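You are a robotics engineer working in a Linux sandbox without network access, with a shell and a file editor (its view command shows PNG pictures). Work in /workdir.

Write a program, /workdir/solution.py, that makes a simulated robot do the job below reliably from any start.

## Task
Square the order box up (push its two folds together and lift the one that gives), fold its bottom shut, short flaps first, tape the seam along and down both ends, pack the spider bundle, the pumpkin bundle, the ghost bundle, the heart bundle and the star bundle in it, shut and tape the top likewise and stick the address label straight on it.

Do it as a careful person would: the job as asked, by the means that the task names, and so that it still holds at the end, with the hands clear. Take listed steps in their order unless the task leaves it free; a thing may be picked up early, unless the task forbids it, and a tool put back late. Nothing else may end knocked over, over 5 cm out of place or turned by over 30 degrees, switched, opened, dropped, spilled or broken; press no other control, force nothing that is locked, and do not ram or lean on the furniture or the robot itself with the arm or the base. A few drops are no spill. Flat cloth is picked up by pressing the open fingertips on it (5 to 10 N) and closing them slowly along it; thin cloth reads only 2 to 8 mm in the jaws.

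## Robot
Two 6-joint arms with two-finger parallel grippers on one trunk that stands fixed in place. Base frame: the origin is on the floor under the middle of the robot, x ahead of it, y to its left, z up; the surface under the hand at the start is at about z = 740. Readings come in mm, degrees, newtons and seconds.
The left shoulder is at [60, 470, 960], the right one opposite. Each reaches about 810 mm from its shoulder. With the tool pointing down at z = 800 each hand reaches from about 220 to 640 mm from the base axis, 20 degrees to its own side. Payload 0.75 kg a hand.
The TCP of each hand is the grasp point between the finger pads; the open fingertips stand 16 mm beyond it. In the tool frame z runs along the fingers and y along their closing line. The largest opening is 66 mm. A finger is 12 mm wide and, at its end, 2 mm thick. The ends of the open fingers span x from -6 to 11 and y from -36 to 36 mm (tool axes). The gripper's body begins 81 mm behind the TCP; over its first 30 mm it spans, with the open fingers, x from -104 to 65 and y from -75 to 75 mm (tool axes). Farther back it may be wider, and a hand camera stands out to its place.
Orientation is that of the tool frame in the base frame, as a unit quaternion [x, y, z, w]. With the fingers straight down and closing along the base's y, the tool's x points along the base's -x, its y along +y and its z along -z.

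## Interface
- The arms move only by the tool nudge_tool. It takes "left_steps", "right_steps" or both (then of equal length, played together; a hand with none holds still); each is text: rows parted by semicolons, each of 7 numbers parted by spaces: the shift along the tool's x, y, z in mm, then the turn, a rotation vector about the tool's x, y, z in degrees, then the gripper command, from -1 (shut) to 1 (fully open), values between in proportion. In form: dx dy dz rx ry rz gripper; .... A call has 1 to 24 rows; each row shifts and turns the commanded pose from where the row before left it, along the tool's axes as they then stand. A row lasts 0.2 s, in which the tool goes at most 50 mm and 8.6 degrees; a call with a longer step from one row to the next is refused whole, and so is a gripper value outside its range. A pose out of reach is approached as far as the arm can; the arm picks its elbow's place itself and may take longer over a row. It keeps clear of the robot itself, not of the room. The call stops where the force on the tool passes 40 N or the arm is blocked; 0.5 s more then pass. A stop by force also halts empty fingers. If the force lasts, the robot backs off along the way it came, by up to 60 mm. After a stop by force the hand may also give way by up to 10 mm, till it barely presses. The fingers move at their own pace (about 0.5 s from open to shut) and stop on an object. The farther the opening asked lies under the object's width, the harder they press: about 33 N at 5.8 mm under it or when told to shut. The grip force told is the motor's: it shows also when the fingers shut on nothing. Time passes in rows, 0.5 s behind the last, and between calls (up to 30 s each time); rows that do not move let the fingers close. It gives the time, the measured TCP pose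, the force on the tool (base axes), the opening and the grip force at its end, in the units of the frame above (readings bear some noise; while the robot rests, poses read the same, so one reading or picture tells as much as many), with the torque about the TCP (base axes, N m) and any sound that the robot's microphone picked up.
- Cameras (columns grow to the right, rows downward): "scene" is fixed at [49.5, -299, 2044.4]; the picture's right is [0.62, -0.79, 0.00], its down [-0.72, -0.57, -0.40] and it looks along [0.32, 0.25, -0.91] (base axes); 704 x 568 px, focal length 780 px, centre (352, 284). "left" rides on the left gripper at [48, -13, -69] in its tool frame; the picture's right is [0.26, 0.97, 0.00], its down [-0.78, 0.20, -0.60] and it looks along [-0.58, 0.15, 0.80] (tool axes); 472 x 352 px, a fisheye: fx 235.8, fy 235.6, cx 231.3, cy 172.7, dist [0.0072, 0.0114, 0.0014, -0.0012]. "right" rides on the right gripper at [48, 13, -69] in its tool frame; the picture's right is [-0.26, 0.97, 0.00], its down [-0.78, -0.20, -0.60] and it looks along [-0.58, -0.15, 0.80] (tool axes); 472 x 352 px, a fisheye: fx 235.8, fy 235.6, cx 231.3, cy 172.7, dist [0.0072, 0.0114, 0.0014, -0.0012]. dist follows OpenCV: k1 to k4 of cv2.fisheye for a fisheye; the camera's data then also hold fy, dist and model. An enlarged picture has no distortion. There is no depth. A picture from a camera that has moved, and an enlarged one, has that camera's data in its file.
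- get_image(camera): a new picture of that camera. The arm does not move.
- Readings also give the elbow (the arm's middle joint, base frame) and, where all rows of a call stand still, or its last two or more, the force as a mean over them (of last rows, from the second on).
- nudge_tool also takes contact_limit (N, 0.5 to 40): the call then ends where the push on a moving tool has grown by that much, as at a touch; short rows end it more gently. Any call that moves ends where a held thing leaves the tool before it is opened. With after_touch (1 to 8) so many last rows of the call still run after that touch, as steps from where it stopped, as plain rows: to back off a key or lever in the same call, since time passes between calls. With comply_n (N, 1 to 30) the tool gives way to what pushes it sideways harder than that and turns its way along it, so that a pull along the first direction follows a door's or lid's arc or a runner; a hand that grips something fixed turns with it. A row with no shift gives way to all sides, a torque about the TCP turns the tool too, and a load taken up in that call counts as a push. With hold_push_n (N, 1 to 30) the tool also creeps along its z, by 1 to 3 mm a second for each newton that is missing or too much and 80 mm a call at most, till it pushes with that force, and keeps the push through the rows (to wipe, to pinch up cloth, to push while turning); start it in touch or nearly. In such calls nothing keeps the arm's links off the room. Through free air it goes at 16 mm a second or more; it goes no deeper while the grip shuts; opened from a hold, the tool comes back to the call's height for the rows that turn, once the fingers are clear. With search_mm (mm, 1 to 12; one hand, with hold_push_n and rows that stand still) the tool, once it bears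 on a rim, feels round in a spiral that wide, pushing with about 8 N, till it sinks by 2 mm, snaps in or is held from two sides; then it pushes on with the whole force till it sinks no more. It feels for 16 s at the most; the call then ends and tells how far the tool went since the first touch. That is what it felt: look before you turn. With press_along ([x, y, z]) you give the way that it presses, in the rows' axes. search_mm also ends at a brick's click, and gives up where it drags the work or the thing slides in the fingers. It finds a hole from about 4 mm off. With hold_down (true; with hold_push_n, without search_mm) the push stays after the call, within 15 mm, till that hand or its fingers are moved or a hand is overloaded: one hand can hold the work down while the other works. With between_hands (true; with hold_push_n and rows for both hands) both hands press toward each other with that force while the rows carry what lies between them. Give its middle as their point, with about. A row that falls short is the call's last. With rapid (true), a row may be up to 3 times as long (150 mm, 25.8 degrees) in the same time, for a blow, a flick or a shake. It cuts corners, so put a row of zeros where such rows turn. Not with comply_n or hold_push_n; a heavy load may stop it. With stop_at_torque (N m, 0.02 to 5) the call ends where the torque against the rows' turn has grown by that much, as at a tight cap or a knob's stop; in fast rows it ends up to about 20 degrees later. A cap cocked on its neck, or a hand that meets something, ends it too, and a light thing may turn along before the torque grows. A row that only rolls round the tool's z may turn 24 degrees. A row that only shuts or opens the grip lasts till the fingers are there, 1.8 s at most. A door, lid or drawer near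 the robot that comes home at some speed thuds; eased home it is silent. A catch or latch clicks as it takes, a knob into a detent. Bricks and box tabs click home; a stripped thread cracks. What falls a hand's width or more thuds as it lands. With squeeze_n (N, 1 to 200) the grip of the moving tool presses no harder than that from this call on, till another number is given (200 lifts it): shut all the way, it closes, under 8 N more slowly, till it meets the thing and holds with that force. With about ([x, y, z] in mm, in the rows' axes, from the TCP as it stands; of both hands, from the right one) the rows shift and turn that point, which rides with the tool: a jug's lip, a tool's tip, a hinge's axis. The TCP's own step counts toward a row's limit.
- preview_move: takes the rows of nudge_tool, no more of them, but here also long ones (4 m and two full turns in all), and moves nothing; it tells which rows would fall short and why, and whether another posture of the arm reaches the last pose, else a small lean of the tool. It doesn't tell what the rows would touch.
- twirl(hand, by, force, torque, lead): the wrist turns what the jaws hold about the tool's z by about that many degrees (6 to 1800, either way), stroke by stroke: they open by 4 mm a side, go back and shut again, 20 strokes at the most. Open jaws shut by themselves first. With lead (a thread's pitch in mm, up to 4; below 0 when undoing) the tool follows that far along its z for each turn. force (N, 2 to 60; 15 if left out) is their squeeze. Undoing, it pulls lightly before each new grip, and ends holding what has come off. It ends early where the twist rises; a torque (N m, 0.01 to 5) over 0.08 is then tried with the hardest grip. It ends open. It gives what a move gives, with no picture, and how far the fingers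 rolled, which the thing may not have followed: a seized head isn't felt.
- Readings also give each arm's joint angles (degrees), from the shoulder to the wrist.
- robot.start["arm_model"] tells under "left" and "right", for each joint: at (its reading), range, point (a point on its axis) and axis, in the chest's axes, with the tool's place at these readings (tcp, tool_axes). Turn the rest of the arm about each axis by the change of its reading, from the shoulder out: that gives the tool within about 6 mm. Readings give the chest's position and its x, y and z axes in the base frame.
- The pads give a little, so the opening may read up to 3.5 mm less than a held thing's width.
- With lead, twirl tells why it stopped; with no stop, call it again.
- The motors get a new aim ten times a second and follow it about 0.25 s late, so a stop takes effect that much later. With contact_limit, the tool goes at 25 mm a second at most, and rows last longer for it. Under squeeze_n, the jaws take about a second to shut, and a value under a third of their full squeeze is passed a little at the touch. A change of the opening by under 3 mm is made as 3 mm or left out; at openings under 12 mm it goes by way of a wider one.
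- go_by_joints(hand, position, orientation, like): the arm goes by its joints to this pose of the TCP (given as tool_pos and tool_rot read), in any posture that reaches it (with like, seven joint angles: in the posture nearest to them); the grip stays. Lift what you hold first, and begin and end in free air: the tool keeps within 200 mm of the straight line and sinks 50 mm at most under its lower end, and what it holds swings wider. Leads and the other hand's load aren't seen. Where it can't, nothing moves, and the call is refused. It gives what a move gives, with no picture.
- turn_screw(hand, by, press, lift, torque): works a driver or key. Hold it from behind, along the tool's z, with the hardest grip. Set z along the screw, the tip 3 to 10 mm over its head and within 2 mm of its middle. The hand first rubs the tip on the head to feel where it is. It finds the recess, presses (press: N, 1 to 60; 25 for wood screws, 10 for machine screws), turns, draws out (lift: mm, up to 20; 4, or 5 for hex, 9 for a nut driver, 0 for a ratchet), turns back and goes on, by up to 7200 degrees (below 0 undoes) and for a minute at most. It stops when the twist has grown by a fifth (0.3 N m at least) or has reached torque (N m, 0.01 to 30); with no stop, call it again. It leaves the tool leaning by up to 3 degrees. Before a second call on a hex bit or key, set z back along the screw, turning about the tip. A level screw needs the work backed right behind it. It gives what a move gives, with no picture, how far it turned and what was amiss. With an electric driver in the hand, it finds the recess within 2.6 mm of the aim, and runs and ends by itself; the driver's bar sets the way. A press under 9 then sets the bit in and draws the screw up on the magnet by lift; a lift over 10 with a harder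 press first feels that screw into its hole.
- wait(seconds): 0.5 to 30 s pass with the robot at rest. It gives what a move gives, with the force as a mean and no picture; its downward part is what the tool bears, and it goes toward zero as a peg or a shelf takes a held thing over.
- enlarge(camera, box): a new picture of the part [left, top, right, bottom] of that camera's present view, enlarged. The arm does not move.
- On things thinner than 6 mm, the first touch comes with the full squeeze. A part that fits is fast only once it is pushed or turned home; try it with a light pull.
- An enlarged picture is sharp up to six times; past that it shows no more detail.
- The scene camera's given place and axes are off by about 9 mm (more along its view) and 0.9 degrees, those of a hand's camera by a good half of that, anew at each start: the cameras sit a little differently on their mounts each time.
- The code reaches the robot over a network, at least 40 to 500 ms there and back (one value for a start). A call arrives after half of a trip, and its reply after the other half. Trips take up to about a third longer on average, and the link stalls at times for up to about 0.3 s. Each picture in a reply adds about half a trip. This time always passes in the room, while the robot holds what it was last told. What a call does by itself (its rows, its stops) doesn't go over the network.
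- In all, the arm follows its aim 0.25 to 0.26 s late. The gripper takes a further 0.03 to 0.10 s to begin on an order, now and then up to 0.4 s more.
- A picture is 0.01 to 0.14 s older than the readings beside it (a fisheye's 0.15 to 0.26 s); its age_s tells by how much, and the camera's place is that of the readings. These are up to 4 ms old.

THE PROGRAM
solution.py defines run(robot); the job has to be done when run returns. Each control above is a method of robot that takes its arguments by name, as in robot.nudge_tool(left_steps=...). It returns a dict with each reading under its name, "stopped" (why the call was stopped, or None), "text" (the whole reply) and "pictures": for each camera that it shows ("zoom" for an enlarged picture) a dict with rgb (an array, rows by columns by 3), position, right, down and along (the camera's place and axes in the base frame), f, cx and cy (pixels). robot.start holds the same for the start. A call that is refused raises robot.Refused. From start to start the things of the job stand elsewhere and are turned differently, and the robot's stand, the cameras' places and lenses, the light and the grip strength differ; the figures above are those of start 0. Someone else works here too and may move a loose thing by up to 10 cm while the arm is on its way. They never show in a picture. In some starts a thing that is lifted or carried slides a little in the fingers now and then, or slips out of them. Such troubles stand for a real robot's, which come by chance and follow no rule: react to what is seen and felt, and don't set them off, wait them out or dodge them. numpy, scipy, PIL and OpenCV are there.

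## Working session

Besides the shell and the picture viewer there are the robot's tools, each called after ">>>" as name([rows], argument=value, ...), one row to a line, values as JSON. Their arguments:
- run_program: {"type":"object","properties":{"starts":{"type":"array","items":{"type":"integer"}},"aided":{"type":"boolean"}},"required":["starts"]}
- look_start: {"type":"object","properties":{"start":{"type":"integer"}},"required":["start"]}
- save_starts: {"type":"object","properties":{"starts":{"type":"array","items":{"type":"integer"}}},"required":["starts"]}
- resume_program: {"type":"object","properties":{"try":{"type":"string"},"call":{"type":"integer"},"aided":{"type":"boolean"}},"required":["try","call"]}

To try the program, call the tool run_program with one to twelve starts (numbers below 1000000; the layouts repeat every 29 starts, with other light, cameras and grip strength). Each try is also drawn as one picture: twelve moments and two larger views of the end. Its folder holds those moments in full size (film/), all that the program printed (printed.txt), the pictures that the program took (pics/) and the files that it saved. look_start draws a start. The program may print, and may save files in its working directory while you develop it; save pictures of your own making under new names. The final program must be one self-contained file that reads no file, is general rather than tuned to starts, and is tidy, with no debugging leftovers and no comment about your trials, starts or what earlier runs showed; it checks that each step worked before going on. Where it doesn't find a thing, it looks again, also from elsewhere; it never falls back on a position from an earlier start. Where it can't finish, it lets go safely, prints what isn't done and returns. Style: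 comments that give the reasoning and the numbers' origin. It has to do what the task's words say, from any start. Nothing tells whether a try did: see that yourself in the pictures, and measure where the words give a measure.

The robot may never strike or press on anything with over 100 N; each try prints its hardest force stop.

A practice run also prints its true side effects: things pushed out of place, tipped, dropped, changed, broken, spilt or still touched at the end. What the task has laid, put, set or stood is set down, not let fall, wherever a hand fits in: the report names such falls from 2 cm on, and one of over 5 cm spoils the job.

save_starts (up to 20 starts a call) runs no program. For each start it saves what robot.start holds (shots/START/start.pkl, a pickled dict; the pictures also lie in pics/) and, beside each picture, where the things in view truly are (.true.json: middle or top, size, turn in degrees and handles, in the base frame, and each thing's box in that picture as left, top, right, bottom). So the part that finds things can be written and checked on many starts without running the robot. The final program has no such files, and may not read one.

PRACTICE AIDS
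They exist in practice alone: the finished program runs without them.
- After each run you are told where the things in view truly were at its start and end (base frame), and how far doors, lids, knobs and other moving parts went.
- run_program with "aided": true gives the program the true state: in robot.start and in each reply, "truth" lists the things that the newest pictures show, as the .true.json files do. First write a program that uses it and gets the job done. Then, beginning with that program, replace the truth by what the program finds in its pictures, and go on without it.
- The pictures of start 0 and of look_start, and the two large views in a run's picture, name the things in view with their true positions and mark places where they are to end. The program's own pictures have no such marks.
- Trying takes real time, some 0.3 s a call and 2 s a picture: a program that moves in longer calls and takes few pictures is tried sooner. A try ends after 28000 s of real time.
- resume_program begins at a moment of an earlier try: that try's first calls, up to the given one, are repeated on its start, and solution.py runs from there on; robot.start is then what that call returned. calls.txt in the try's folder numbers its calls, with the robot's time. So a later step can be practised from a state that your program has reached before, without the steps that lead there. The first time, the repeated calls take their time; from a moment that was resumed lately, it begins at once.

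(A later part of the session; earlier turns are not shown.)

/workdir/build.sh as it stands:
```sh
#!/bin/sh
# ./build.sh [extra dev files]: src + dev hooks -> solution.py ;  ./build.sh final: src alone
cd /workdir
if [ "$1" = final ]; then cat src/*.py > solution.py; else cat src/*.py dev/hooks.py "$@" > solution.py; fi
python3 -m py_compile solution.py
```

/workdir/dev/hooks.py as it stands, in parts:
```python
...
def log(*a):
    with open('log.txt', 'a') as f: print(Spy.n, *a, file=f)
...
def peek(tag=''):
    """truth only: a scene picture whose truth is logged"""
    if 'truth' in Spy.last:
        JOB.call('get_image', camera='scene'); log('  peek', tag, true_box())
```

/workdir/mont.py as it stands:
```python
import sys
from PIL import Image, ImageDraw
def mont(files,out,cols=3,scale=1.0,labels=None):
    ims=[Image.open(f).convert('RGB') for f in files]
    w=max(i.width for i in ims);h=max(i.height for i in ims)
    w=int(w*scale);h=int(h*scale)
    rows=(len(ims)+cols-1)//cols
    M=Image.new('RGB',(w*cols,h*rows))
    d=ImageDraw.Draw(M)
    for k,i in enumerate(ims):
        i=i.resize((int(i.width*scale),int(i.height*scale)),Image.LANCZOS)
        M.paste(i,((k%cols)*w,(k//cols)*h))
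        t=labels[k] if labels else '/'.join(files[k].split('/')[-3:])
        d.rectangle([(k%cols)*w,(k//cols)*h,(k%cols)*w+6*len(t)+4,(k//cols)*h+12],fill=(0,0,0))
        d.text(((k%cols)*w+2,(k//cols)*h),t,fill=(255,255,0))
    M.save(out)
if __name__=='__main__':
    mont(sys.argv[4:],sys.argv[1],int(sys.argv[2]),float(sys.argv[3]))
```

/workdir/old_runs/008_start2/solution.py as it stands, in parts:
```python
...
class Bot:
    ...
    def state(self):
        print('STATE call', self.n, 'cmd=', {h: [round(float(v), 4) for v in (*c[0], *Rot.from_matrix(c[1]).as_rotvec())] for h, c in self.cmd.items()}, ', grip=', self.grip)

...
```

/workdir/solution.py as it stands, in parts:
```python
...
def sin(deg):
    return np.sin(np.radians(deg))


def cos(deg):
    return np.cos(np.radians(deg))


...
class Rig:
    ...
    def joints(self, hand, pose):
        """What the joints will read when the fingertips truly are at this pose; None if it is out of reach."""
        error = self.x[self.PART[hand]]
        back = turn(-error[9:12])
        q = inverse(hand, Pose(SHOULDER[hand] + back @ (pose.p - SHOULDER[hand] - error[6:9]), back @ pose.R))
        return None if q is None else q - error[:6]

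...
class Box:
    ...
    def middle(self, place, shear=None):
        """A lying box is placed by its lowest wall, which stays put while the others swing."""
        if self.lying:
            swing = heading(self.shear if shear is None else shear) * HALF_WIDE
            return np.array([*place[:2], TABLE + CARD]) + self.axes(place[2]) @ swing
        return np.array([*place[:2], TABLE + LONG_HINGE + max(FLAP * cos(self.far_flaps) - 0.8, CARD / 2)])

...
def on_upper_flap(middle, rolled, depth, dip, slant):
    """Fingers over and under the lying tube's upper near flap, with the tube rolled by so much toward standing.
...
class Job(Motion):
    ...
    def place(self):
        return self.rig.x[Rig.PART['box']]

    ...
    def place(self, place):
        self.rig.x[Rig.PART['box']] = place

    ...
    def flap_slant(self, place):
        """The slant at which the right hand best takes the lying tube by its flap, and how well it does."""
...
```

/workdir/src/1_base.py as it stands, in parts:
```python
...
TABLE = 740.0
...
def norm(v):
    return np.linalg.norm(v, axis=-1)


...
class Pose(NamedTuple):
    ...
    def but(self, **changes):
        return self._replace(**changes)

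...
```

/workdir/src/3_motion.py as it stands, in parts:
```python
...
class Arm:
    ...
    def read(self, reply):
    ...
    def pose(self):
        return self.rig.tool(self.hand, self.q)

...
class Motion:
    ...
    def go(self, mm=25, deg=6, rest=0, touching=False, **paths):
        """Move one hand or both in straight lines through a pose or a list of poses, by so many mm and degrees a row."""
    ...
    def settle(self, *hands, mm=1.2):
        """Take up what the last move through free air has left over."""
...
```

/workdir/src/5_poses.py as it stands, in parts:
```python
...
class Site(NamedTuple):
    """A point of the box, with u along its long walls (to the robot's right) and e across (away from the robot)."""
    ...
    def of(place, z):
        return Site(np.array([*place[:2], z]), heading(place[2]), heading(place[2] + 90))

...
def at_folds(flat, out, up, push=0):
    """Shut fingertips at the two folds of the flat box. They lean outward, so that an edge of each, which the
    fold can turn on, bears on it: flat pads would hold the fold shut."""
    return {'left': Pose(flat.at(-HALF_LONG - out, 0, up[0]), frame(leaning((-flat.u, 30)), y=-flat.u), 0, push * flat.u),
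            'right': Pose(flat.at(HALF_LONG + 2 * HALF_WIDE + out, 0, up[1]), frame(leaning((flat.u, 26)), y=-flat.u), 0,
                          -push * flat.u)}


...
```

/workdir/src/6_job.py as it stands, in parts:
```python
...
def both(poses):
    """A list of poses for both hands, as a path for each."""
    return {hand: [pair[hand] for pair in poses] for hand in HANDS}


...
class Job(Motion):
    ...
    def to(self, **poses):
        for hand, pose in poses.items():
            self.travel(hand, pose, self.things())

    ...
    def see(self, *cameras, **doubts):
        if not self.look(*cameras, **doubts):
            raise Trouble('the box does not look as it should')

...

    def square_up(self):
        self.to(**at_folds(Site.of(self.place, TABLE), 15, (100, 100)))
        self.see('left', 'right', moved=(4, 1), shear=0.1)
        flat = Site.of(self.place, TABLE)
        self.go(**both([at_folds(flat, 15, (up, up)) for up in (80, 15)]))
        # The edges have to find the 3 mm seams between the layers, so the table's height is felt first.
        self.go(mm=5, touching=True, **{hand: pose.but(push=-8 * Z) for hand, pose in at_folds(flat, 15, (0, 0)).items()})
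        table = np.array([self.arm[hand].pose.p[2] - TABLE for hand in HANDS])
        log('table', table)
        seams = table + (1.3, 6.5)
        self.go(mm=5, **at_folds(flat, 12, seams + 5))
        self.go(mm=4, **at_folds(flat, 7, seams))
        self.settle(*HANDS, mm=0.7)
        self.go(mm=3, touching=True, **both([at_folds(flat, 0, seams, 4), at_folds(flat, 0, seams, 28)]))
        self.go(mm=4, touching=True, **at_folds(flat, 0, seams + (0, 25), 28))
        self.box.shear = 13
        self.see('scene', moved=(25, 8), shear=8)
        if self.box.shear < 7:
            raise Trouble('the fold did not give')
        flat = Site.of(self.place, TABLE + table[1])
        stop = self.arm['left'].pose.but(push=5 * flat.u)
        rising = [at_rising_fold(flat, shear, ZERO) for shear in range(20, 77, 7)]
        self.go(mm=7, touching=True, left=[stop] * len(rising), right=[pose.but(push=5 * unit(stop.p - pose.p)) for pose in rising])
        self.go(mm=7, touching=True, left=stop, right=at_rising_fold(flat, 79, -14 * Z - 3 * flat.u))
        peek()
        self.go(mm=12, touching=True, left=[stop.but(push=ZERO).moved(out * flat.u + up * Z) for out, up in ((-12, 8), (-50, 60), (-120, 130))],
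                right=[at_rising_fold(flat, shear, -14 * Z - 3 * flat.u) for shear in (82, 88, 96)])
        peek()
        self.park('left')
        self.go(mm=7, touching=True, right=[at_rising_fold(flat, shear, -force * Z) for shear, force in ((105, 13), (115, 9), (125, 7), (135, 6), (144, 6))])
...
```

View /workdir/start0/pics/000_scene.png

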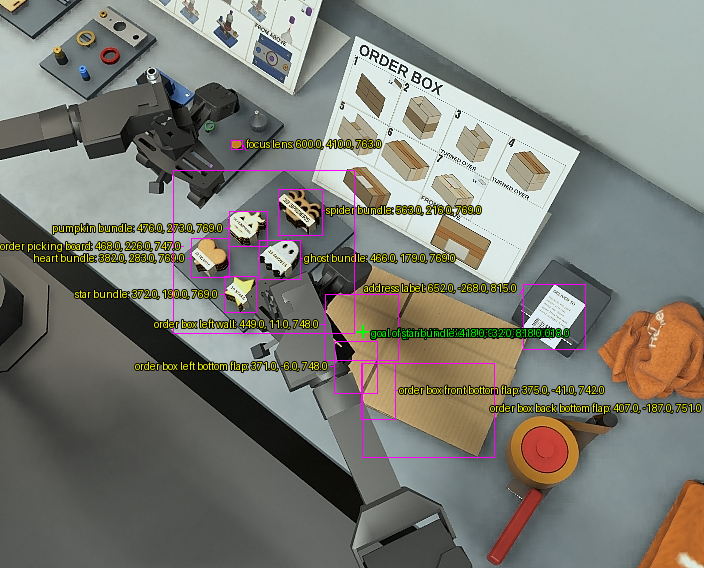

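```bash
cd /workdir && cat dev/bot1.py | head -150; tail -n 75 runs/010_start2/solution.py
```

```text
import re
BAND = np.array([0.13, 0.92, 0.5, 0.2, 0.2, 0.35])
SAG = np.array([0.0, 0.85, 0.3, 0.0, 0.1, 0.0])
DOWN = frame(-Z, y=Y)
STIFF = np.array([150.0, 265.0, 170.0, 70.0, 40.0, 12.0])   # N m / rad
NOF = np.zeros(3)

def jac(h, q):
    p, R, _, _ = fk(h, q)
    J = np.zeros((6, 6))
    for i in range(6):
        p2, R2, _, _ = fk(h, q + 0.01 * np.eye(6)[i])
        J[:3, i] = (p2 - p) / math.radians(0.01) / 1000
        J[3:, i] = rotvec(R2 @ R.T) / 0.01
    return J

POINT = {h: np.array([0, 0, 14.0]) for h in HANDS}
def give(h, q, F, R):
    if not np.any(F): return np.zeros(6)
    return np.degrees(jac(h, q).T @ np.r_[F, np.cross(R @ POINT[h] / 1000, F)] / STIFF)


def margin(q):
    return float(np.min(np.minimum(q - LIM[:, 0], LIM[:, 1] - q)))

def between(a, b, t):
    v = Rot.from_matrix(a[1].T @ b[1]).as_rotvec()
    return a[0] + (np.asarray(b[0], float) - a[0]) * t, a[1] @ Rot.from_rotvec(v * t).as_matrix()

def tip(p, R, g=None, F=NOF):
    return (np.asarray(p, float) - 16 * R[:, 2], R, g, np.asarray(F, float))

LOG = []

class Unreachable(Exception):
    pass

class Arm:
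    def __init__(self, name, reply):
        self.name = name
        self.read(reply)
        self.grip = float(np.clip(self.width / 33 - 1, -1, 1))
        self.aim = (self.p, self.R)
        self.aim_q = self.q.copy()
        self.lead = np.zeros(6)
        self.sag = SAG.copy()
        self.push = NOF
        self.cmd = fk(name, self.q - self.sag)[:2]

    def read(self, r):
        n = self.name
        self.p = np.array(r[n + '_tool_pos'], float)
        self.R = Rot.from_quat(r[n + '_tool_rot']).as_matrix()
        self.force = np.array(r[n + '_wrist_force'], float)
        self.torque = np.array(r[n + '_wrist_torque'], float)
        self.width = r[n + '_width']
        self.q = np.delete(np.array(r[n + '_joint angles'], float), 2)
        sols = ik(n, self.p, self.R)
        if sols and abs(self.q[4]) > 8:
            self.q = min(sols, key=lambda s: np.abs(s - self.q).sum())

    def solve(self, p, R, near):
        sols = ik(self.name, p, R)
        if not sols:
            raise Unreachable(f'{self.name} hand cannot reach {np.round(p)}')
        q = min(sols, key=lambda s: np.abs(s - near).sum())
        if margin(q) < 1.5:
            raise Unreachable(f'{self.name} joint limit at {np.round(p)} {q.round()}')
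        return q

class Bot:
    def __init__(self, robot):
        self.robot = robot
        r = robot.start if 'left_tool_pos' in robot.start else robot.wait(seconds=0.5)
        self.arm = {h: Arm(h, r) for h in HANDS}
        self.L, self.R = self.arm['left'], self.arm['right']
        self.r = r
        self.n = 0 if r is robot.start else 1

    def take(self, r):
        self.r = r
        self.n += 1
        for a in self.arm.values():
            a.read(r)
        LOG.append({h: dict(vars(a)) for h, a in self.arm.items()} | {'stopped': r['stopped'], 'n': self.n})
        for line in r['text'].split('\n'):
            if not re.match(r'(time|left_|right_|chest|left joints|right joints|stopped|stops so)', line): print('   !!', line[:230])
        return r

    def move(self, left=None, right=None, **kw):
        return self.through(left=left and [left], right=right and [right], **kw)

    def through(self, left=None, right=None, step=30, turn=6.5, hold=0, free=True, **kw):
        goals = {h: g for h, g in (('left', left), ('right', right)) if g is not None}
        paths = {h: [] for h in goals}
        at = {h: (*self.arm[h].aim, self.arm[h].grip, self.arm[h].push) for h in goals}
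        for i in range(len(next(iter(goals.values())))):
            n = 1
            for h, gs in goals.items():
                n = max(n, math.ceil(np.linalg.norm((gs[i][3] if len(gs[i]) > 3 else NOF) - at[h][3]) / 5))
                n = max(n, math.ceil(np.linalg.norm(gs[i][0] - at[h][0]) / step), math.ceil(np.linalg.norm(rotvec(at[h][1].T @ gs[i][1])) / turn))
            for h, gs in goals.items():
                g = gs[i][2] if len(gs[i]) > 2 and gs[i][2] is not None else at[h][2]
                F = gs[i][3] if len(gs[i]) > 3 else NOF
                paths[h] += [(*between(at[h], gs[i], k / n), g, at[h][3] + (F - at[h][3]) * k / n) for k in range(1, n + 1)]
                at[h] = paths[h][-1]
        for h in goals:
            paths[h] += [at[h]] * hold
        r = self.play(paths, **kw)
        if free and not r['stopped']:
            for h in goals:
                a = self.arm[h]
                if abs(a.q[4]) > 8:
                    a.sag = a.sag + 0.8 * np.clip(a.q - a.aim_q, -3, 3)
        return r

    def play(self, paths, **kw):
        plan = {}
        for h, path in paths.items():
            a = self.arm[h]
            q, lead, plan[h] = a.aim_q, a.lead, []
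            for p, R, g, F in path:
                q1 = a.solve(p, R, q)
                lead = np.clip(lead + 8 * (q1 - q), -BAND, BAND)
                q = q1
                plan[h].append(dict(aim=(p, R), q=q, lead=lead, cmd=fk(h, q + lead - a.sag + give(h, q, F, R))[:2], grip=g, push=F))
        rows = {h: [] for h in plan}
        at = {h: self.arm[h].cmd for h in plan}
        for k in range(len(next(iter(plan.values())))):
            n = max(max(math.ceil(np.linalg.norm(plan[h][k]['cmd'][0] - at[h][0]) / 49), math.ceil(np.linalg.norm(rotvec(at[h][1].T @ plan[h][k]['cmd'][1])) / 8.4), 1) for h in plan)
            for h in plan:
                rows[h] += [dict(plan[h][k], cmd=between(at[h], plan[h][k]['cmd'], j / n)) for j in range(1, n + 1)]
                at[h] = plan[h][k]['cmd']
        total = len(next(iter(rows.values())))
        for i in range(0, total, 24):
            args, begin = {}, {h: self.arm[h].cmd for h in rows}
            for h in rows:
                a, text = self.arm[h], []
                for row in rows[h][i:i + 24]:
                    (p0, R0), (p, R) = a.cmd, row['cmd']
                    text.append(' '.join('%.3f' % v for v in (*(R0.T @ (p - p0)), *rotvec(R0.T @ R), row['grip'])))
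                    a.cmd, a.aim, a.aim_q, a.lead, a.grip = row['cmd'], row['aim'], row['q'], row['lead'], row['grip']
                    a.push = row['push']
                args[h + '_steps'] = '; '.join(text)
            r = self.take(self.robot.nudge_tool(**args, **kw))
            if r['stopped']:
                k = int(re.search(r'row (\d+)', r['stopped']).group(1)) - 1
                for h in rows:
                    a = self.arm[h]
                    a.cmd, a.push = (a.p, a.R), NOF
                lead = np.clip(a.lead + 8 * (a.aim_q - a.q), -BAND, BAND)
                a.lead = lead
            self.move(**goals)

    # ---- development aids
    def show(self, tag, *hands):
        for h in hands or HANDS:
            a = self.arm[h]
            print(self.n, tag, h[0], 'p', a.p, 'err', a.p - a.aim[0], rotvec(a.R @ a.aim[1].T), 'F', a.force, 'w', a.width, 'q', a.q.round().astype(int), (self.r['stopped'] or '')[:16])

    def pic(self, cam='scene', box=None):
        self.n += 1
        r = self.robot.enlarge(camera=cam, box=box) if box else self.robot.get_image(camera=cam)
        self.truth = {t['name']: t for t in r.get('truth', [])}
        return next(iter(r['pictures'].values()))

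    def parts(self, tag=''):
        s = []
        for n, t in self.truth.items():
            if n.startswith('order box ') and 'now' in t: s.append('%s=%.1f' % (''.join(w[0] for w in n.split()[2:3 if 'wall' in n else 4]), t['now']))
            elif n in ('order box', 'red tape gun') or 'tape' in n: s.append('%s %s yaw %s tilt %s' % (n, t['centre'], t['yaw'], t['tilt']))
        print('   ', self.n, tag, '; '.join(sorted(s)))

    def save(self, tag, **extra):
        import pickle
        pickle.dump(({h: vars(a) for h, a in self.arm.items()}, self.n, extra), open(f'state_{tag}.pkl', 'wb'))
        print('STATE', tag, 'call', self.n)

    def load(self, path):
        import pickle
        arms, self.n, extra = pickle.load(open(path, 'rb')) if isinstance(path, str) else pickle.loads(path)
        for h in HANDS: vars(self.arm[h]).update(arms[h])
        return extra

def box_truth(robot):
    t={x['name']:x for x in robot.start['truth']}['order box inside']
    u=heading(t['yaw']); v=np.cross(Z,u); c=np.array(t['top'])+40*v; c[2]=740
    return c,u,v

def run(robot):
    import pickle
    try:
        main(robot)
    finally:
        pickle.dump(LOG, open('log.pkl', 'wb'))

def box_now(b):
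    t=b.truth['order box inside']
    u=heading(t['yaw']); v=np.cross(Z,u); c=np.array(t['top'])+40*v; c[2]=740
    if 'order box' in b.truth: c[:2]=b.truth['order box']['centre'][:2]
    return c,u,v
def main(robot):
    b=Bot(robot)
    c,u,v=box_truth(robot)
    def RLf(t): return rot(v,-t)@frame(-Z,y=-u)
    def RRf(t): return rot(v,t)@frame(-Z,y=-u)
    RL,RR=RLf(30),RRf(26)
    L=c-110*u; Rr=c+260*u
    b.move(left=tip(L-15*u+90*Z,RL,-1),right=tip(Rr+15*u+90*Z,RR,-1)); b.show('above')
    b.move(left=tip(L-15*u+15*Z,RL),right=tip(Rr+15*u+15*Z,RR)); b.show('above')
    b.move(left=tip(L-15*u,RL,F=-8*Z),right=tip(Rr+15*u,RR,F=-8*Z),free=False,step=5); b.show('touch')
    zl=b.L.p[2]-b.L.aim[0][2]; zr=b.R.p[2]-b.R.aim[0][2]
    for hl,hr in ((1.3,6.5),(0.5,5),(2.5,8),(1.3,3.5)):
        L=c-110*u+(zl+hl)*Z; Rr=c+260*u+(zr+hr)*Z
        b.move(left=tip(L-12*u+5*Z,RL),right=tip(Rr+12*u+5*Z,RR),step=5)
        b.move(left=tip(L-7*u,RL),right=tip(Rr+7*u,RR),step=4); b.settle('left','right',tol=0.7)
        b.move(left=tip(L,RL,F=4*u),right=tip(Rr,RR,F=-4*u),step=3,free=False); b.show('contact')
        b.move(left=tip(L,RL,F=28*u),right=tip(Rr,RR,F=-28*u),step=3,free=False); b.show('load')
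        b.pic('left',[150,40,380,200]); b.pic('right',[100,40,330,200]); 
        b.move(left=tip(L,RL,F=28*u),right=tip(Rr+25*Z,RR,F=-28*u),step=4,free=False); b.show('lift')
        b.pic('scene'); b.parts('%s %s'%(hl,hr))
        if b.truth.get('order box left wall',{'now':2})['now']>4: break
        b.move(left=tip(L,RL,F=4*u),right=tip(Rr,RR,F=-4*u),step=4,free=False)
        b.move(left=tip(L-12*u+5*Z,RL),right=tip(Rr+12*u+5*Z,RR),step=5)
        b.pic('scene'); c,u,v=box_now(b)
```

```bash
cd /workdir && python3 mont.py v/a.png 2 0.8 runs/041_start12/film/10_118s.png runs/041_start12/film/11_127s.png runs/041_start12/fit_059_l.jpg runs/041_start12/fit_059_r.jpg
```

```text
(no output)
```

View /workdir/v/a.png

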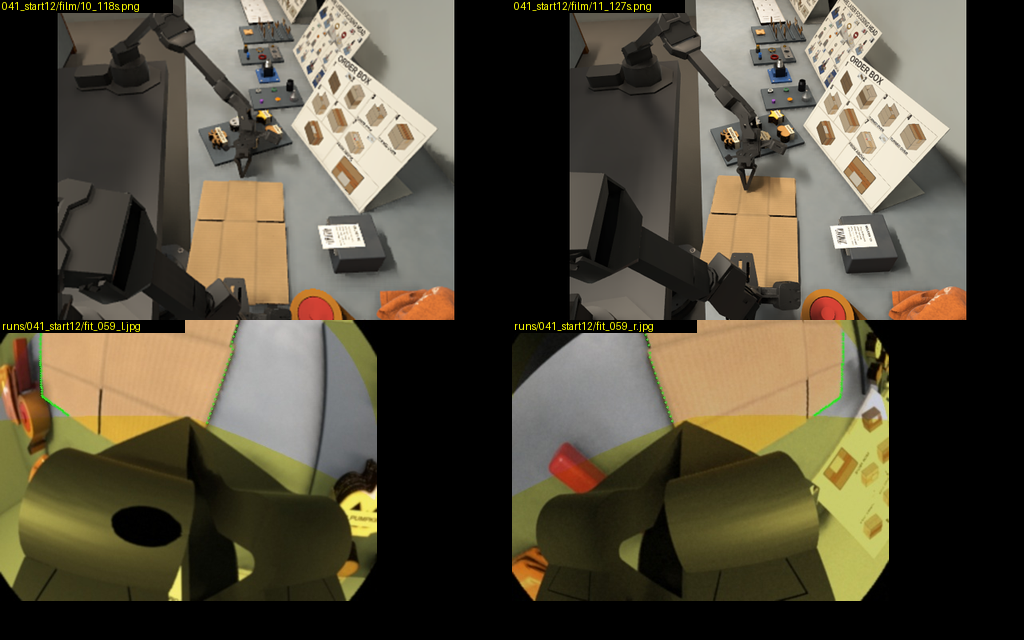

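```bash
cd /workdir && python3 - <<'E'
import re
s=open('src/6_job.py').read()
old=s[s.index("        seams = table + (1.3, 6.5)"):s.index("        self.box.shear = 13")]
new='''        # The left tip stays on the table, where it cannot ride up over its fold; the right fold is 5 mm higher.
        def tips(out, push, lift=0):
            poses = at_folds(flat, out, table + (0, 6.5 + lift), push)
            return {**poses, 'left': poses['left'].but(push=poses['left'].push - (5 + push / 7) * Z)}
        self.go(mm=5, right=tips(12, 0, 5)['right'])
        self.go(mm=4, right=tips(7, 0)['right'])
        self.settle('right', mm=0.7)
        self.go(mm=3, touching=True, left=tips(0, 4)['left'])
        self.go(mm=3, touching=True, right=tips(-3, 0)['right'])
        peek()
        for push in (8, 18, 28):
            self.go(mm=3, touching=True, **tips(0, push))
        peek()
        self.go(mm=4, touching=True, **tips(0, 28, 25))
'''
s=s.replace(old,new)
open('src/6_job.py','w').write(s)
E
./build.sh; cat dev/o9.py
```

```text
exec(open('/workdir/dev/off.py').read())
print([(st,int(find_table_edge([shot(st)[0].view('scene')]))) for st in range(29)])
```

>>> resume_program(try="041_start12", call=55, aided=true)

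```text
start 12: the program ran to its end; ended at 130 s after 17 calls; force stops 1, the hardest at 41 N; side effects: order carton is still touched; order carton right is still touched; order carton back is still touched; order carton left is still touched; picture: runs/042_start12/film.png
truly, at the start (base frame, mm): order box middle [480.0, -113.0, 742.0], turned -96.0 degrees; spider bundle middle [350.0, 157.0, 769.0], turned 104.0 degrees; order box inside top [440.0, -109.0, 818.0], turned -96.0 degrees; pumpkin bundle middle [450.0, 133.0, 769.0], turned 104.0 degrees; ghost bundle middle [428.0, 224.0, 769.0], turned 104.0 degrees; heart bundle middle [543.0, 155.0, 769.0], turned 104.0 degrees; star bundle middle [520.0, 246.0, 769.0], turned 104.0 degrees; address label middle [610.0, -295.0, 815.0], turned -96.0 degrees; order picking board middle [442.0, 179.0, 747.0], turned 104.0 degrees; order box left bottom flap middle [404.0, -70.0, 748.0], turned to 0.0 degrees (shut 90.0, open 0.0); order box front bottom flap middle [396.0, -105.0, 742.0], turned to 0.0 degrees (shut 90.0, open 0.0); order box left wall middle [483.0, -78.0, 748.0], turned to 2.0 degrees (shut 90.0, open 0.0); order box back bottom flap middle [381.0, -254.0, 751.0], turned to 0.0 degrees (shut 90.0, open 0.0); order box right bottom flap middle [382.0, -289.0, 744.0], turned to -0.0 degrees (shut 90.0, open 0.0); order box back wall middle [465.0, -262.0, 751.0], turned to 178.0 degrees (shut 90.0, open 0.0); order box left top flap middle [563.0, -86.0, 748.0], turned to 0.0 degrees (shut 90.0, open 0.0)
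truly, at the end (base frame, mm): order box middle [387.0, -131.0, 742.0], turned -102.0 degrees; spider bundle middle [350.0, 157.0, 769.0], turned 104.0 degrees; order box inside top [348.0, -123.0, 819.0], turned -102.0 degrees; pumpkin bundle middle [450.0, 133.0, 769.0], turned 104.0 degrees; ghost bundle middle [428.0, 224.0, 769.0], turned 104.0 degrees; heart bundle middle [543.0, 155.0, 769.0], turned 104.0 degrees; star bundle middle [520.0, 246.0, 769.0], turned 104.0 degrees; address label middle [610.0, -295.0, 815.0], turned -96.0 degrees; order box left wall middle [394.0, -97.0, 749.0], turned to 2.8 degrees (shut 90.0, open 0.0); order box right wall middle [350.0, -313.0, 746.0], turned to 2.8 degrees (shut 90.0, open 0.0); order box left top flap middle [473.0, -113.0, 750.0], turned to 0.0 degrees (shut 90.0, open 0.0); order box left bottom flap middle [316.0, -80.0, 749.0], turned to 0.0 degrees (shut 90.0, open 0.0); order box right bottom flap middle [271.0, -296.0, 746.0], turned to 0.1 degrees (shut 90.0, open 0.0); order box back wall middle [357.0, -278.0, 753.0], turned to 177.2 degrees (shut 90.0, open 0.0); order box back top flap middle [439.0, -295.0, 753.0], turned to 0.0 degrees (shut 90.0, open 0.0); order box front top flap middle [469.0, -148.0, 742.0], turned to 0.1 degrees (shut 90.0, open 0.0)
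truly, parts that move: order box left bottom flap turns from 90 (shut) to 0 (open) degrees: 0 at the start, 0 to 0 on the way, 0 at the end; order box front bottom flap turns from 90 (shut) to 0 (open) degrees: 0 at the start, 0 to 0.1 on the way, 0.1 at the end; order box left wall turns from 90 (shut) to 0 (open) degrees: 2 at the start, 2 to 2.8 on the way, 2.8 at the end; order box back bottom flap turns from 90 (shut) to 0 (open) degrees: 0 at the start, 0 to 0 on the way, 0 at the end; order box right bottom flap turns from 90 (shut) to 0 (open) degrees: -0 at the start, -0 to 0.1 on the way, 0.1 at the end; order box back wall turns from 90 (shut) to 0 (open) degrees: 178 at the start, 177.2 to 178 on the way, 177.2 at the end; order box left top flap turns from 90 (shut) to 0 (open) degrees: 0 at the start, 0 to 0 on the way, 0 at the end; order box front top flap turns from 90 (shut) to 0 (open) degrees: 0 at the start, 0 to 0.1 on the way, 0.1 at the end
55 resumed /workdir/runs/041_start12/state_55_106.1.pkl
72 FAILED square Stopped('stopped in row 3 (left hand): the force on the tool passed its limit at 41 N (the readings are from after the stop); the commanded pose is now the measured one') [('square_up', 1233), ('go', 736), ('play', 1411), ('play', 759)]
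```

```bash
cd /workdir && cut -c1-260 runs/042_start12/log.txt | tail -n 16
```

```text
60 _run_code/square_up l [415  -9 755] err [-0.2  1.1  0.2] F [-4  4  2] w 0 q [45 52 69 33 48 12] | r [ 336 -403  754] err [-1.7 -0.4 -0.7] F [2 0 2] w 0 q [ -6  17 141  56  31 -47]
61 _run_code/square_up l [413  -8 740] err [-1.6  1.8 -0.1] F [-2  6 13] w 0 q [45 54 69 34 47 10] | r [ 337 -405  739] err [-0.4 -2.4 -0.9] F [-10  -1  23] w 0 q [ -6  21 141  60  29 -52]
61 table [-0.1 -0.9]
62 _run_code/square_up r [ 340 -400  750] err [ 1.3 -0.5 -0.1] F [ 4  0 -4] w 0 q [ -5  18 141  57  30 -47]
63 _run_code/square_up r [ 340 -394  745] err [ 0.9  0.6 -0.2] F [-2  0  3] w 0 q [ -4  20 140  59  30 -49]
64 square_up/settle r [ 337 -394  745] err [-1.9  0.2 -0.6] F [ 3  0 -2] w 0 q [ -4  20 141  60  30 -49]
65 square_up/settle r [ 340 -394  747] err [1.2 0.5 1.5] F [-1  1 -4] w 0 q [ -4  19 140  60  30 -50]
66 square_up/settle r [ 340 -395  745] err [ 0.8 -0.9 -0.3] F [0 0 2] w 0 q [ -4  20 140  59  29 -48]
67 _run_code/square_up l [414 -22 740] err [1.6 3.1 0.2] F [-3  8  5] w 0 q [46 56 64 33 49 14]
68 _run_code/square_up r [ 341 -390  744] err [ 0.  -4.7 -1.3] F [-5 -7  5] w 0 q [ -2  20 140  60  29 -48]
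69   peek  front [ 388. -132.  742.] yaw -101.0 tilt 0 bt=0 b=178 ft=-0 lb=0 lt=0 l=2 rb=0 r=2
70 _run_code/square_up l [414 -23 740] err [ 1.6  1.3 -0.1] F [ 2 15 13] w 0 q [46 56 64 33 48 14] | r [ 338 -389  745] err [-2.3 -0.8 -0.9] F [ -1 -14   0] w 0 q [ -3  20 140  60  30 -48]
71 _run_code/square_up l [414 -23 740] err [ 1.7  1.3 -0.2] F [-2 30 16] w 0 q [46 56 64 33 48 13] | r [ 336 -387  746] err [-4.9  1.1  0.7] F [ -3 -26   0] w 0 q [ -3  20 140  60  31 -49]
72   STOP stopped in row 3 (left hand): the force on the tool passed its limit at 41 N (the readings are from after the stop); the commanded pose is now the mea
72 _run_code/square_up l [414 -24 740] err [0. 0. 0.] F [ 1 -3  4] w 0 q [46 56 64 33 48 13] | r [ 337 -387  747] err [0. 0. 0.] F [ 2 -2  0] w 0 q [ -3  20 140  60  31 -49]
72 FAILED square Stopped('stopped in row 3 (left hand): the force on the tool passed its limit at 41 N (the readings are from after the stop); the commanded pose is now the measured one') [('square_up', 1233), ('go', 736), ('play', 1411), ('play', 759)]
```

```bash
cd /workdir && cut -c1-200 runs/010_start2/printed.txt; grep -n "load\|lift\|hold" runs/009_start2/printed.txt | cut -c1-200 | head -20
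```

```text
1 above l p [475.1  40.5 839.9] err [-1.7  2.7 -4. ] [ 0.5  0.1 -0.2] F [-6.8  4.1  0.9] w 0.0 q [37 49 60 31 61 13] 
1 above r p [ 388.6 -367.9  844.5] err [-1.9  0.3  0.1] [-0.5 -0.2  0.2] F [0.4 0.9 2.2] w 0.0 q [  3   9 128  39  42 -14] 
2 above l p [475.7  39.1 767.3] err [-1.1  1.3 -1.6] [-0.2  0.4  0. ] F [-4.2  2.4  1.4] w 0.0 q [37 56 61 34 54  7] 
2 above r p [ 390.  -368.7  768.2] err [-0.5 -0.5 -1.2] [ 0.2  0.1 -0.1] F [1.3 0.4 1.5] w 0.0 q [  3  23 129  53  32 -32] 
3 touch l p [476.4  40.4 757. ] err [-0.4  2.6  3.1] [ 0.3  0.4 -0. ] F [-14.9  14.2  21. ] w 0.0 q [37 58 60 34 54  7] 
3 touch r p [ 389.4 -370.5  751.9] err [-1.1 -2.3 -2.5] [-0.3  0.2  0.2] F [-8.9 -4.1 12.3] w 0.0 q [  3  26 129  56  31 -36] 
9 contact l p [476.5  24.  760.1] err [2.8 0.9 1.8] [ 0.2 -0.4  0.3] F [-6.1 12.8  2.7] w 0.0 q [39 59 57 33 54 10] 
9 contact r p [ 393.9 -354.6  758.8] err [ 0.3 -1.1  0.4] [ 0.2  0.1 -0.6] F [-3.9 -7.6  2.9] w 0.0 q [  5  25 128  56  30 -32] 
10 load l p [490.1  29.9 762.4] err [16.4  6.8  4.1] [-0.3 -1.4  1.3] F [ 4.8 29.9  1.3] w 0.0 q [38 59 56 33 54  9] 
10 load r p [ 394.2 -345.5  763.5] err [0.6 8.  5.1] [1.9 1.2 0.3] F [ -7.6 -26.1   2.2] w 0.0 q [  6  25 127  55  33 -31] 
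13 lift l p [492.1  30.  763.5] err [18.4  6.9  5.2] [-1.1 -1.1  2. ] F [ 4.2 26.3  0.6] w 0.0 q [37 59 56 34 54  9] 
13 lift r p [ 389.9 -340.7  790. ] err [-3.7 12.8  6.6] [2.  1.3 1. ] F [ -1.4 -19.3  -0.1] w 0.0 q [  7  20 128  51  36 -25] 
    14 1.3 6.5 b=165.3; bt=0.0; l=14.7; lb=0.0; lt=0.0; order box [460.0, -86.0, 743.0] yaw -106.0 tilt 1; r=14.7; rb=-0.0; red tape gun [438.0, -473.0, 769.0] yaw 10.0 tilt 0
```

```bash
cd /workdir && python3 - <<'E'
import re
s=open('src/6_job.py').read()
old=s[s.index("    def square_up(self):"):s.index("        flat = Site.of(self.place, TABLE + table[1])")]
new='''    def open_folds(self, seam):
        """Push the folds together and lift the right one. Tells whether it gave."""
        left, right = self.arm['left'], self.arm['right']
        self.to(**at_folds(Site.of(self.place, TABLE), 15, (100, 100)))
        self.see('left', 'right', moved=(4, 1), shear=0.1)
        flat = Site.of(self.place, TABLE)
        self.go(**both([at_folds(flat, 15, (up, up)) for up in (80, 15)]))
        # The right tip has to find the seam between two layers of card, so the table's height is felt first.
        self.go(mm=5, touching=True, **{hand: pose.but(push=-6 * Z) for hand, pose in at_folds(flat, 15, (0, 0)).items()})
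        table = np.array([left.pose.p[2], right.pose.p[2]]) - TABLE

        def tips(out, push, lift=0):
            """The left tip stays on the table, where it cannot ride up over its fold."""
            poses = at_folds(flat, out, table + (0, seam + lift), push)
            return {**poses, 'left': poses['left'].but(push=poses['left'].push - 5 * Z)}

        self.go(mm=5, right=tips(12, 0, 5)['right'])
        self.go(mm=4, right=tips(7, 0)['right'])
        self.settle('right')
        self.go(mm=3, touching=True, left=tips(0, 4)['left'])
        self.go(mm=3, touching=True, right=tips(-3, 0)['right'])
        # The creases buckle under some 25 N. The readings are led to 29 N, since the robot stops at 40.
        push = 10
        for _ in range(3):
            self.go(mm=3, touching=True, **tips(0, push))
            push = min(push + 0.6 * (29 - (right.force - left.force) @ flat.u / 2), 32)
        span = norm(right.pose.p - left.pose.p)
        peek()
        self.go(mm=4, touching=True, **tips(0, push, 25))
        peek()
        log('span', span - norm(right.pose.p - left.pose.p))
        self.go(mm=6, touching=True, left=tips(0, push)['left'], right=tips(-6, push, 60)['right'])
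        peek()
        log('span', span - norm(right.pose.p - left.pose.p))
        return table

    def square_up(self):
        table = self.open_folds(6.5)
        self.box.shear = 28
        self.see('scene', moved=(25, 8), shear=8)
'''
s=s.replace(old,new).replace("for shear in range(20, 77, 7)","for shear in range(34, 77, 7)")
open('src/6_job.py','w').write(s)
E
./build.sh
```

```text
(no output)
```

>>> resume_program(try="041_start12", call=55, aided=true)

```text
start 12: the program ran to its end; ended at 173 s after 39 calls; force stops 0; side effects: order carton back bottom is still touched; picture: runs/043_start12/film.png
truly, at the start (base frame, mm): order box middle [480.0, -113.0, 742.0], turned -96.0 degrees; spider bundle middle [350.0, 157.0, 769.0], turned 104.0 degrees; order box inside top [440.0, -109.0, 818.0], turned -96.0 degrees; pumpkin bundle middle [450.0, 133.0, 769.0], turned 104.0 degrees; ghost bundle middle [428.0, 224.0, 769.0], turned 104.0 degrees; heart bundle middle [543.0, 155.0, 769.0], turned 104.0 degrees; star bundle middle [520.0, 246.0, 769.0], turned 104.0 degrees; address label middle [610.0, -295.0, 815.0], turned -96.0 degrees; order picking board middle [442.0, 179.0, 747.0], turned 104.0 degrees; order box left bottom flap middle [404.0, -70.0, 748.0], turned to 0.0 degrees (shut 90.0, open 0.0); order box front bottom flap middle [396.0, -105.0, 742.0], turned to 0.0 degrees (shut 90.0, open 0.0); order box left wall middle [483.0, -78.0, 748.0], turned to 2.0 degrees (shut 90.0, open 0.0); order box back bottom flap middle [381.0, -254.0, 751.0], turned to 0.0 degrees (shut 90.0, open 0.0); order box right bottom flap middle [382.0, -289.0, 744.0], turned to -0.0 degrees (shut 90.0, open 0.0); order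 box back wall middle [465.0, -262.0, 751.0], turned to 178.0 degrees (shut 90.0, open 0.0); order box left top flap middle [563.0, -86.0, 748.0], turned to 0.0 degrees (shut 90.0, open 0.0)
truly, at the end (base frame, mm): order box middle [382.0, -149.0, 742.0], turned -101.0 degrees; spider bundle middle [350.0, 157.0, 769.0], turned 104.0 degrees; order box inside top [343.0, -142.0, 818.0], turned -101.0 degrees; pumpkin bundle middle [450.0, 133.0, 769.0], turned 104.0 degrees; ghost bundle middle [428.0, 224.0, 769.0], turned 104.0 degrees; heart bundle middle [543.0, 155.0, 769.0], turned 104.0 degrees; star bundle middle [520.0, 246.0, 769.0], turned 104.0 degrees; address label middle [610.0, -295.0, 815.0], turned -96.0 degrees; order box back bottom flap middle [297.0, -146.0, 897.0], turned to -3.1 degrees (shut 90.0, open 0.0); order box back wall middle [379.0, -162.0, 895.0], turned to 95.0 degrees (shut 90.0, open 0.0); order box right bottom flap middle [281.0, -250.0, 818.0], turned to 0.1 degrees (shut 90.0, open 0.0); order box left bottom flap middle [324.0, -31.0, 819.0], turned to 0.0 degrees (shut 90.0, open 0.0); order box front bottom flap middle [300.0, -133.0, 742.0], turned to 0.3 degrees (shut 90.0, open 0.0); order box right wall middle [359.0, -265.0, 818.0], turned to 85.0 degrees (shut 90.0, open 0.0); order box left wall middle [402.0, -46.0, 819.0], turned to 85.0 degrees (shut 90.0, open 0.0); order box back top flap middle [462.0, -178.0, 895.0], turned to 0.0 degrees (shut 90.0, open 0.0)
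truly, parts that move: order box left bottom flap turns from 90 (shut) to 0 (open) degrees: 0 at the start, 0 to 0 on the way, 0 at the end; order box front bottom flap turns from 90 (shut) to 0 (open) degrees: 0 at the start, 0 to 0.3 on the way, 0.3 at the end; order box left wall turns from 90 (shut) to 0 (open) degrees: 2 at the start, 2 to 97.1 on the way, 85 at the end; order box back bottom flap turns from 90 (shut) to 0 (open) degrees: 0 at the start, -3.1 to 0 on the way, -3.1 at the end; order box right bottom flap turns from 90 (shut) to 0 (open) degrees: -0 at the start, -0 to 0.1 on the way, 0.1 at the end; order box back wall turns from 90 (shut) to 0 (open) degrees: 178 at the start, 45 to 178 on the way, 95 at the end; order box left top flap turns from 90 (shut) to 0 (open) degrees: 0 at the start, 0 to 0 on the way, -0 at the end; order box right wall turns from 90 (shut) to 0 (open) degrees: 2 at the start, 2 to 135.1 on the way, 85 at the end
55 resumed /workdir/runs/041_start12/state_55_106.1.pkl
94 FAILED stand OutOfReach('the right hand cannot get to [ 338. -157. 1020.]') [('run', 1445), ('stand_up', 1291), ('go', 735), ('row_to', 689)]
4@87
```

```bash
cd /workdir && cut -c1-250 runs/043_start12/log.txt | tail -n 42
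```

```text
55 resumed /workdir/runs/041_start12/state_55_106.1.pkl
55 ===== 3 square
56 to/travel l [416  -9 835] err [ 1.4  1.2 -4.9] F [-3  4  1] w 0 q [45 45 67 29 57 19]
57 to/travel r [ 337 -402  842] err [-0.1  0.1  1.7] F [ 5  0 -2] w 0 q [ -5   0 139  38  45 -24]
59   fit l+r ok  96 0.88 s0 [ 390.8 -132.5 -101.3] shear 2 [ 2.  2. -0.  0.] | wall [ 390.8 -132.5  741.8] | true front [ 388. -132.  742.] yaw -101.0 tilt 0 b=178 lb=0 lt=0 l=2 rb=0 rt=0 r=2
60 square_up/open_folds l [415  -8 755] err [-0.2  1.9  0.1] F [-4  4  2] w 0 q [45 53 68 33 49 12] | r [ 336 -403  756] err [-0.7 -0.7  0.8] F [2 0 2] w 0 q [ -6  17 141  56  31 -47]
61 square_up/open_folds l [415  -8 740] err [0.1 1.4 0. ] F [0 3 8] w 0 q [45 54 69 35 47 10] | r [ 337 -404  739] err [ 0.3 -1.9 -0.9] F [-11  -4  20] w 0 q [ -6  21 140  60  29 -52]
62 square_up/open_folds r [ 339 -400  749] err [ 1.3 -0.5 -1.4] F [ 3 -1 -4] w 0 q [ -5  19 141  58  30 -47]
63 square_up/open_folds r [ 339 -394  746] err [ 0.2 -0.1  0.6] F [-3 -1  2] w 0 q [ -4  20 141  60  30 -50]
64 square_up/open_folds l [414 -22 740] err [ 2.1  3.  -0.2] F [-3 12 11] w 0 q [46 56 65 33 48 14]
65 square_up/open_folds r [ 341 -389  744] err [ 0.4 -4.3 -1.1] F [-5 -7  5] w 0 q [ -2  20 140  60  29 -47]
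66 square_up/open_folds l [414 -23 740] err [ 1.5  1.7 -0.2] F [ 1 19 12] w 0 q [46 56 65 33 48 14] | r [ 337 -388  745] err [-2.8 -0.2 -0.4] F [ -1 -17  -1] w 0 q [ -3  20 140  60  30 -48]
67 square_up/open_folds l [415 -23 740] err [ 2.7  1.4 -0.4] F [ 2 27 14] w 0 q [46 56 64 33 48 13] | r [ 336 -386  746] err [-3.9  1.2  0.4] F [ -4 -27   0] w 0 q [ -3  20 140  60  31 -48]
68 square_up/open_folds l [415 -24 739] err [ 2.8  1.  -0.6] F [-2 32 14] w 0 q [46 56 64 33 48 13] | r [ 336 -386  747] err [-4.1  1.6  0.9] F [ -5 -27   1] w 0 q [ -3  20 140  60  31 -48]
69   peek  front [ 387. -131.  742.] yaw -102.0 tilt 0 bt=0 b=177 ft=0 lb=0 lt=0 l=3 rb=0 r=3
70 square_up/open_folds l [415 -24 740] err [ 3.   0.9 -0.3] F [ 1 26 10] w 0 q [46 56 64 33 48 13] | r [ 336 -385  772] err [-4.4  2.2  1.6] F [ -1 -21  -3] w 0 q [ -3  14 140  52  34 -39]
71   peek  front [ 388. -131.  749.] yaw -102.0 tilt 4 b=176 ft=0 lb=0 lt=0 l=4 rb=0 rt=0 r=4
71 span -0.7727682283651234
72 square_up/open_folds l [414 -27 740] err [ 1.5 -2.5 -0.1] F [ 2 20  6] w 0 q [46 56 64 33 47 13] | r [ 341 -375  811] err [-0.7  6.2  5. ] F [ -3 -14   1] w 0 q [  0   7 139  45  39 -28]
73   peek  front [ 387. -135.  742.] yaw -101.0 tilt 0 bt=0 b=153 ft=0 lb=0 lt=-0 l=27 rb=0 r=27
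73 span 8.06743913901073
74   fit s ok  101 0.97 s0 [ 389.  -137.  -101.3] shear 27 [ 3.  2.  0. -0.] | wall [ 389.  -137.   741.8] | true front [ 387. -135.  742.] yaw -101.0 tilt 0 bt=0 b=153 ft=0 lb=0 lt=-0 l=27 rb=0 r=27
75 _run_code/square_up l [415 -30 740] err [ 1.2 -2.7  0.2] F [0 8 6] w 0 q [46 56 64 33 46 12] | r [ 362 -279  890] err [1.9 1.4 2.1] F [-5 -4  8] w 0 q [ 19  -1 127  33  44   8]
76 _run_code/square_up l [415 -30 740] err [ 1.3 -2.7  0.2] F [1 7 6] w 0 q [46 56 64 33 46 12] | r [ 363 -277  890] err [ 0.8 -4.1  0.5] F [-1 -7 18] w 0 q [ 20  -1 127  32  44  10]
77   peek  front [ 388. -140.  743.] yaw -101.0 tilt 1 bt=0 b=100 lb=0 lt=-0 l=80 rb=0 rt=0 r=80
78 _run_code/square_up l [435  91 863] err [-2.   0.2 -6.7] F [ 4 -3 -2] w 0 q [35 33 84 33 57  5] | r [ 371 -231  893] err [ 0.4 -1.2  1.1] F [ 2 -2 16] w 0 q [ 27   3 121  31  42  17]
79   peek  front [ 388. -139.  742.] yaw -102.0 tilt 0 bb=0 bt=0 b=83 l=97 rb=0 rt=0 r=97
80 to/travel l [ 271  660 1001] err [ 0.9 -0.3  0.9] F [3 3 0] w 66 q [-42 -14 114   0  81 -43]
81 _run_code/square_up r [ 398 -126  851] err [ 6.6 -0.4 20.7] F [ -9 -13  30] w 0 q [ 39  20 107  30  34  27]
82   peek  front [ 395. -122.  742.] yaw -102.0 tilt 0 bb=0 bt=0 b=45 fb=0 ft=0 rb=0 rt=0 r=135
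82 height 112.35519375160038
83 _run_code/square_up r [ 366 -244  893] err [-1.1  0.4  0.9] F [3 4 3] w 0 q [ 25   2 123  31  44  15]
84 _run_code/square_up r [ 355 -305  962] err [-0.2 -1.  -0.9] F [ 0  0 -2] w 0 q [ 15 -10 121  27  59  13]
86   fit s+r ok  136 0.89 s1 [ 383.9 -150.3 -101.1] shear 84 [ 3.  1.  0. -0.] | wall [ 383.9 -150.3  741.8] | true front [ 382. -149.  742.] yaw -101.0 tilt 0 bb=0 bt=0 b=95 ft=0 rb=0 rt=0 r=85
87 ===== 4 stand
89 to/travel r [ 228 -136  923] err [ 0.4 -0.2 -1.9] F [-1  1  2] w 54 q [  96   27  114  -69   91 -129]
91   fit r+s ok  293 0.91 s1 [ 384.  -149.5 -101.1] shear 84 [ 2.  0. -1.  0.] | wall [ 384.  -149.5  741.8] | true front [ 382. -149.  742.] yaw -101.0 tilt 0 bb=0 bt=0 b=95 fb=0 lb=0 l=85 rb=0 r=85
92 _run_code/stand_up r [ 247 -139  901] err [-0.2 -0.3  0.1] F [0 1 2] w 54 q [  94   29  116  -71   88 -125]
93 _run_code/stand_up r [ 291 -147  893] err [ 0.2  0.2 -1.7] F [0 1 1] w 54 q [  87   30  118  -77   83 -124]
94 stand_up/grip r [ 292 -148  897] err [1.3 0.1 2.1] F [-3  1  9] w 3 q [  87   29  118  -78   84 -124]
94 FAILED stand OutOfReach('the right hand cannot get to [ 338. -157. 1020.]') [('run', 1445), ('stand_up', 1291), ('go', 735), ('row_to', 689)]
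```

View /workdir/runs/043_start12/film/11_173s.png

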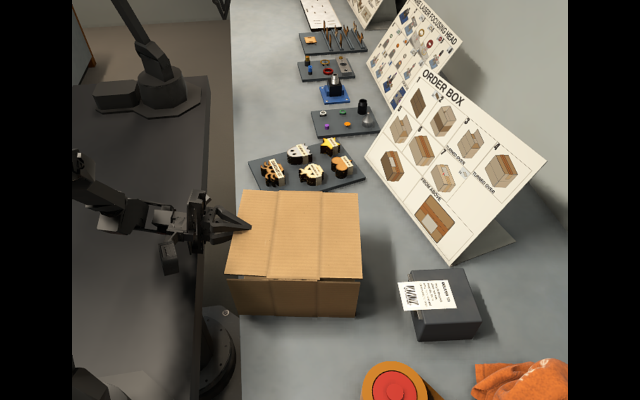

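```bash
cd /workdir && cat > dev/q1.py <<'E'
exec(open('/workdir/dev/off.py').read())
job=state('/workdir/runs/043_start12/state_87_*')
print(job.place, job.stand, job.flap_slant(job.place))
for slant in (0,15,30):
  old=job.place.copy(); old[:2]=job.box.middle(job.place)[:2]
  for t in np.linspace(0,1,6):
    site = Site.of(old + (job.stand - old) * t, TABLE + 120 * sin(90 * t) + 78.5 * cos(90 * t) + 40)
    p=on_upper_flap(site, 90 * t, 30, 12 - 20 * t, slant)
    print(slant,round(t,1),p.p,job.rig.joints('right',p))
E
python3 dev/q1.py; sed -n '/def main/,$p' runs/022_start2/solution.py | head -60
```

```text
[ 383.9 -150.3 -101.1] [ 365. -110.  -38.] (0, np.float64(7.775503342791694))
0 0.0 [ 292.6 -140.3  935.2] [  86.5   23.7  116.   -76.3   84.6 -131.4]
0 0.2 [ 315.7 -150.   993. ] [  79.3    2.1  122.1  -73.5   65.1 -153.5]
0 0.4 [ 347.4 -145.8 1029.9] [ 66.2  -6.7 115.2 -52.2  48.4 168.4]
0 0.6 [ 379.4 -125.4 1042.4] [ 54.6  -0.9  99.2 -20.1  50.1 124.8]
0 0.8 [ 403.   -91.2 1029.1] [49.7 13.8 77.6 -3.6 66.3 99.5]
0 1.0 [412.3 -49.5 991.5] [50.2 34.3 49.5  0.7 87.5 86.6]
15 0.0 [ 292.6 -140.3  935.2] [  86.5   17.1  128.9  -89.7   75.  -122.9]
15 0.2 [ 315.7 -150.   993. ] [  75.3   -6.4  133.1  -86.2   48.6 -146.3]
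15 0.4 [ 347.4 -145.8 1029.9] [ 58.  -13.3 123.  -42.5  27.4 155.9]
15 0.6 [ 379.4 -125.4 1042.4] [ 45.8  -4.1 104.    5.9  41.1  99.7]
15 0.8 [ 403.   -91.2 1029.1] [42.2 13.2 79.8 15.9 64.6 84.5]
15 1.0 [412.3 -49.5 991.5] [44.1 35.9 48.2 16.4 89.5 80.3]
30 0.0 [ 292.6 -140.3  935.2] [  83.4   11.8  140.5 -108.7   67.8 -111.7]
30 0.2 [ 315.7 -150.   993. ] [  66.8  -12.7  141.9 -111.7   31.4 -128.4]
30 0.4 [ 347.4 -145.8 1029.9] [ 46.8 -16.  128.3  19.1  11.5  90.5]
30 0.6 [ 379.4 -125.4 1042.4] [ 36.6  -3.5 106.7  37.1  42.4  68.6]
30 0.8 [ 403.   -91.2 1029.1] [35.3 15.2 80.6 34.6 67.9 70. ]
30 1.0 [412.3 -49.5 991.5] [38.6 39.4 46.2 31.4 93.2 75.2]
def main(robot):
    b=Bot(robot); b.resume('012_start2',44)
    c,R=look(b); u=unit(R[:,0]*[1,1,0]); v=np.cross(Z,u)
    def hold(c,u,a,depth=30,tilt=12,g=None):
        Q=rot(u,a); v=np.cross(Z,u)
        return tip(c+Q@(-(120-depth)*v+76.75*Z),Q@frame(rot(u,-tilt)@v,x=u),g)
    b.move(right=(b.R.p+80*Z,b.R.aim[1]))
    b.swing(right=hold(c+100*Z,u,0,-25,g=0.6))
    b.move(right=hold(c+10*Z,u,0,-20)); b.settle('right'); b.show('pre','right'); b.pic('right')
    b.move(right=hold(c,u,0),step=10); b.move(right=hold(c,u,0,g=-1),hold=4,free=False); b.show('grip','right'); look(b); b.pic('right')
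    u1=heading(-52); c1=np.array([400,-125,860.])
    path=[]
    for k in range(10):
        t=k/9; a=-90*t; uu=unit(u+(u1-u)*t)
        cc=c+(c1-c)*t; cc[2]=740+120*abs(math.sin(math.radians(a)))+78.5*math.cos(math.radians(a))+40
        path.append(hold(cc,uu,a,tilt=12-20*t))
    b.through(right=path[:1],step=8); b.show('lift','right'); look(b)
    b.through(right=path[1:5],step=12,turn=4); b.show('half','right'); look(b)
    b.through(right=path[5:],step=12,turn=4); b.show('turned','right'); look(b)
    b.move(right=hold(c1,u1,-90,tilt=-8),step=5,free=False); b.show('down','right'); look(b)
    b.move(right=hold(c1,u1,-90,tilt=-8,g=0.6),hold=3,free=False);  look(b)
    b.move(right=hold(c1-10*np.cross(Z,u1),u1,-90,-15,tilt=-10),step=10); b.show('off','right'); look(b)
```

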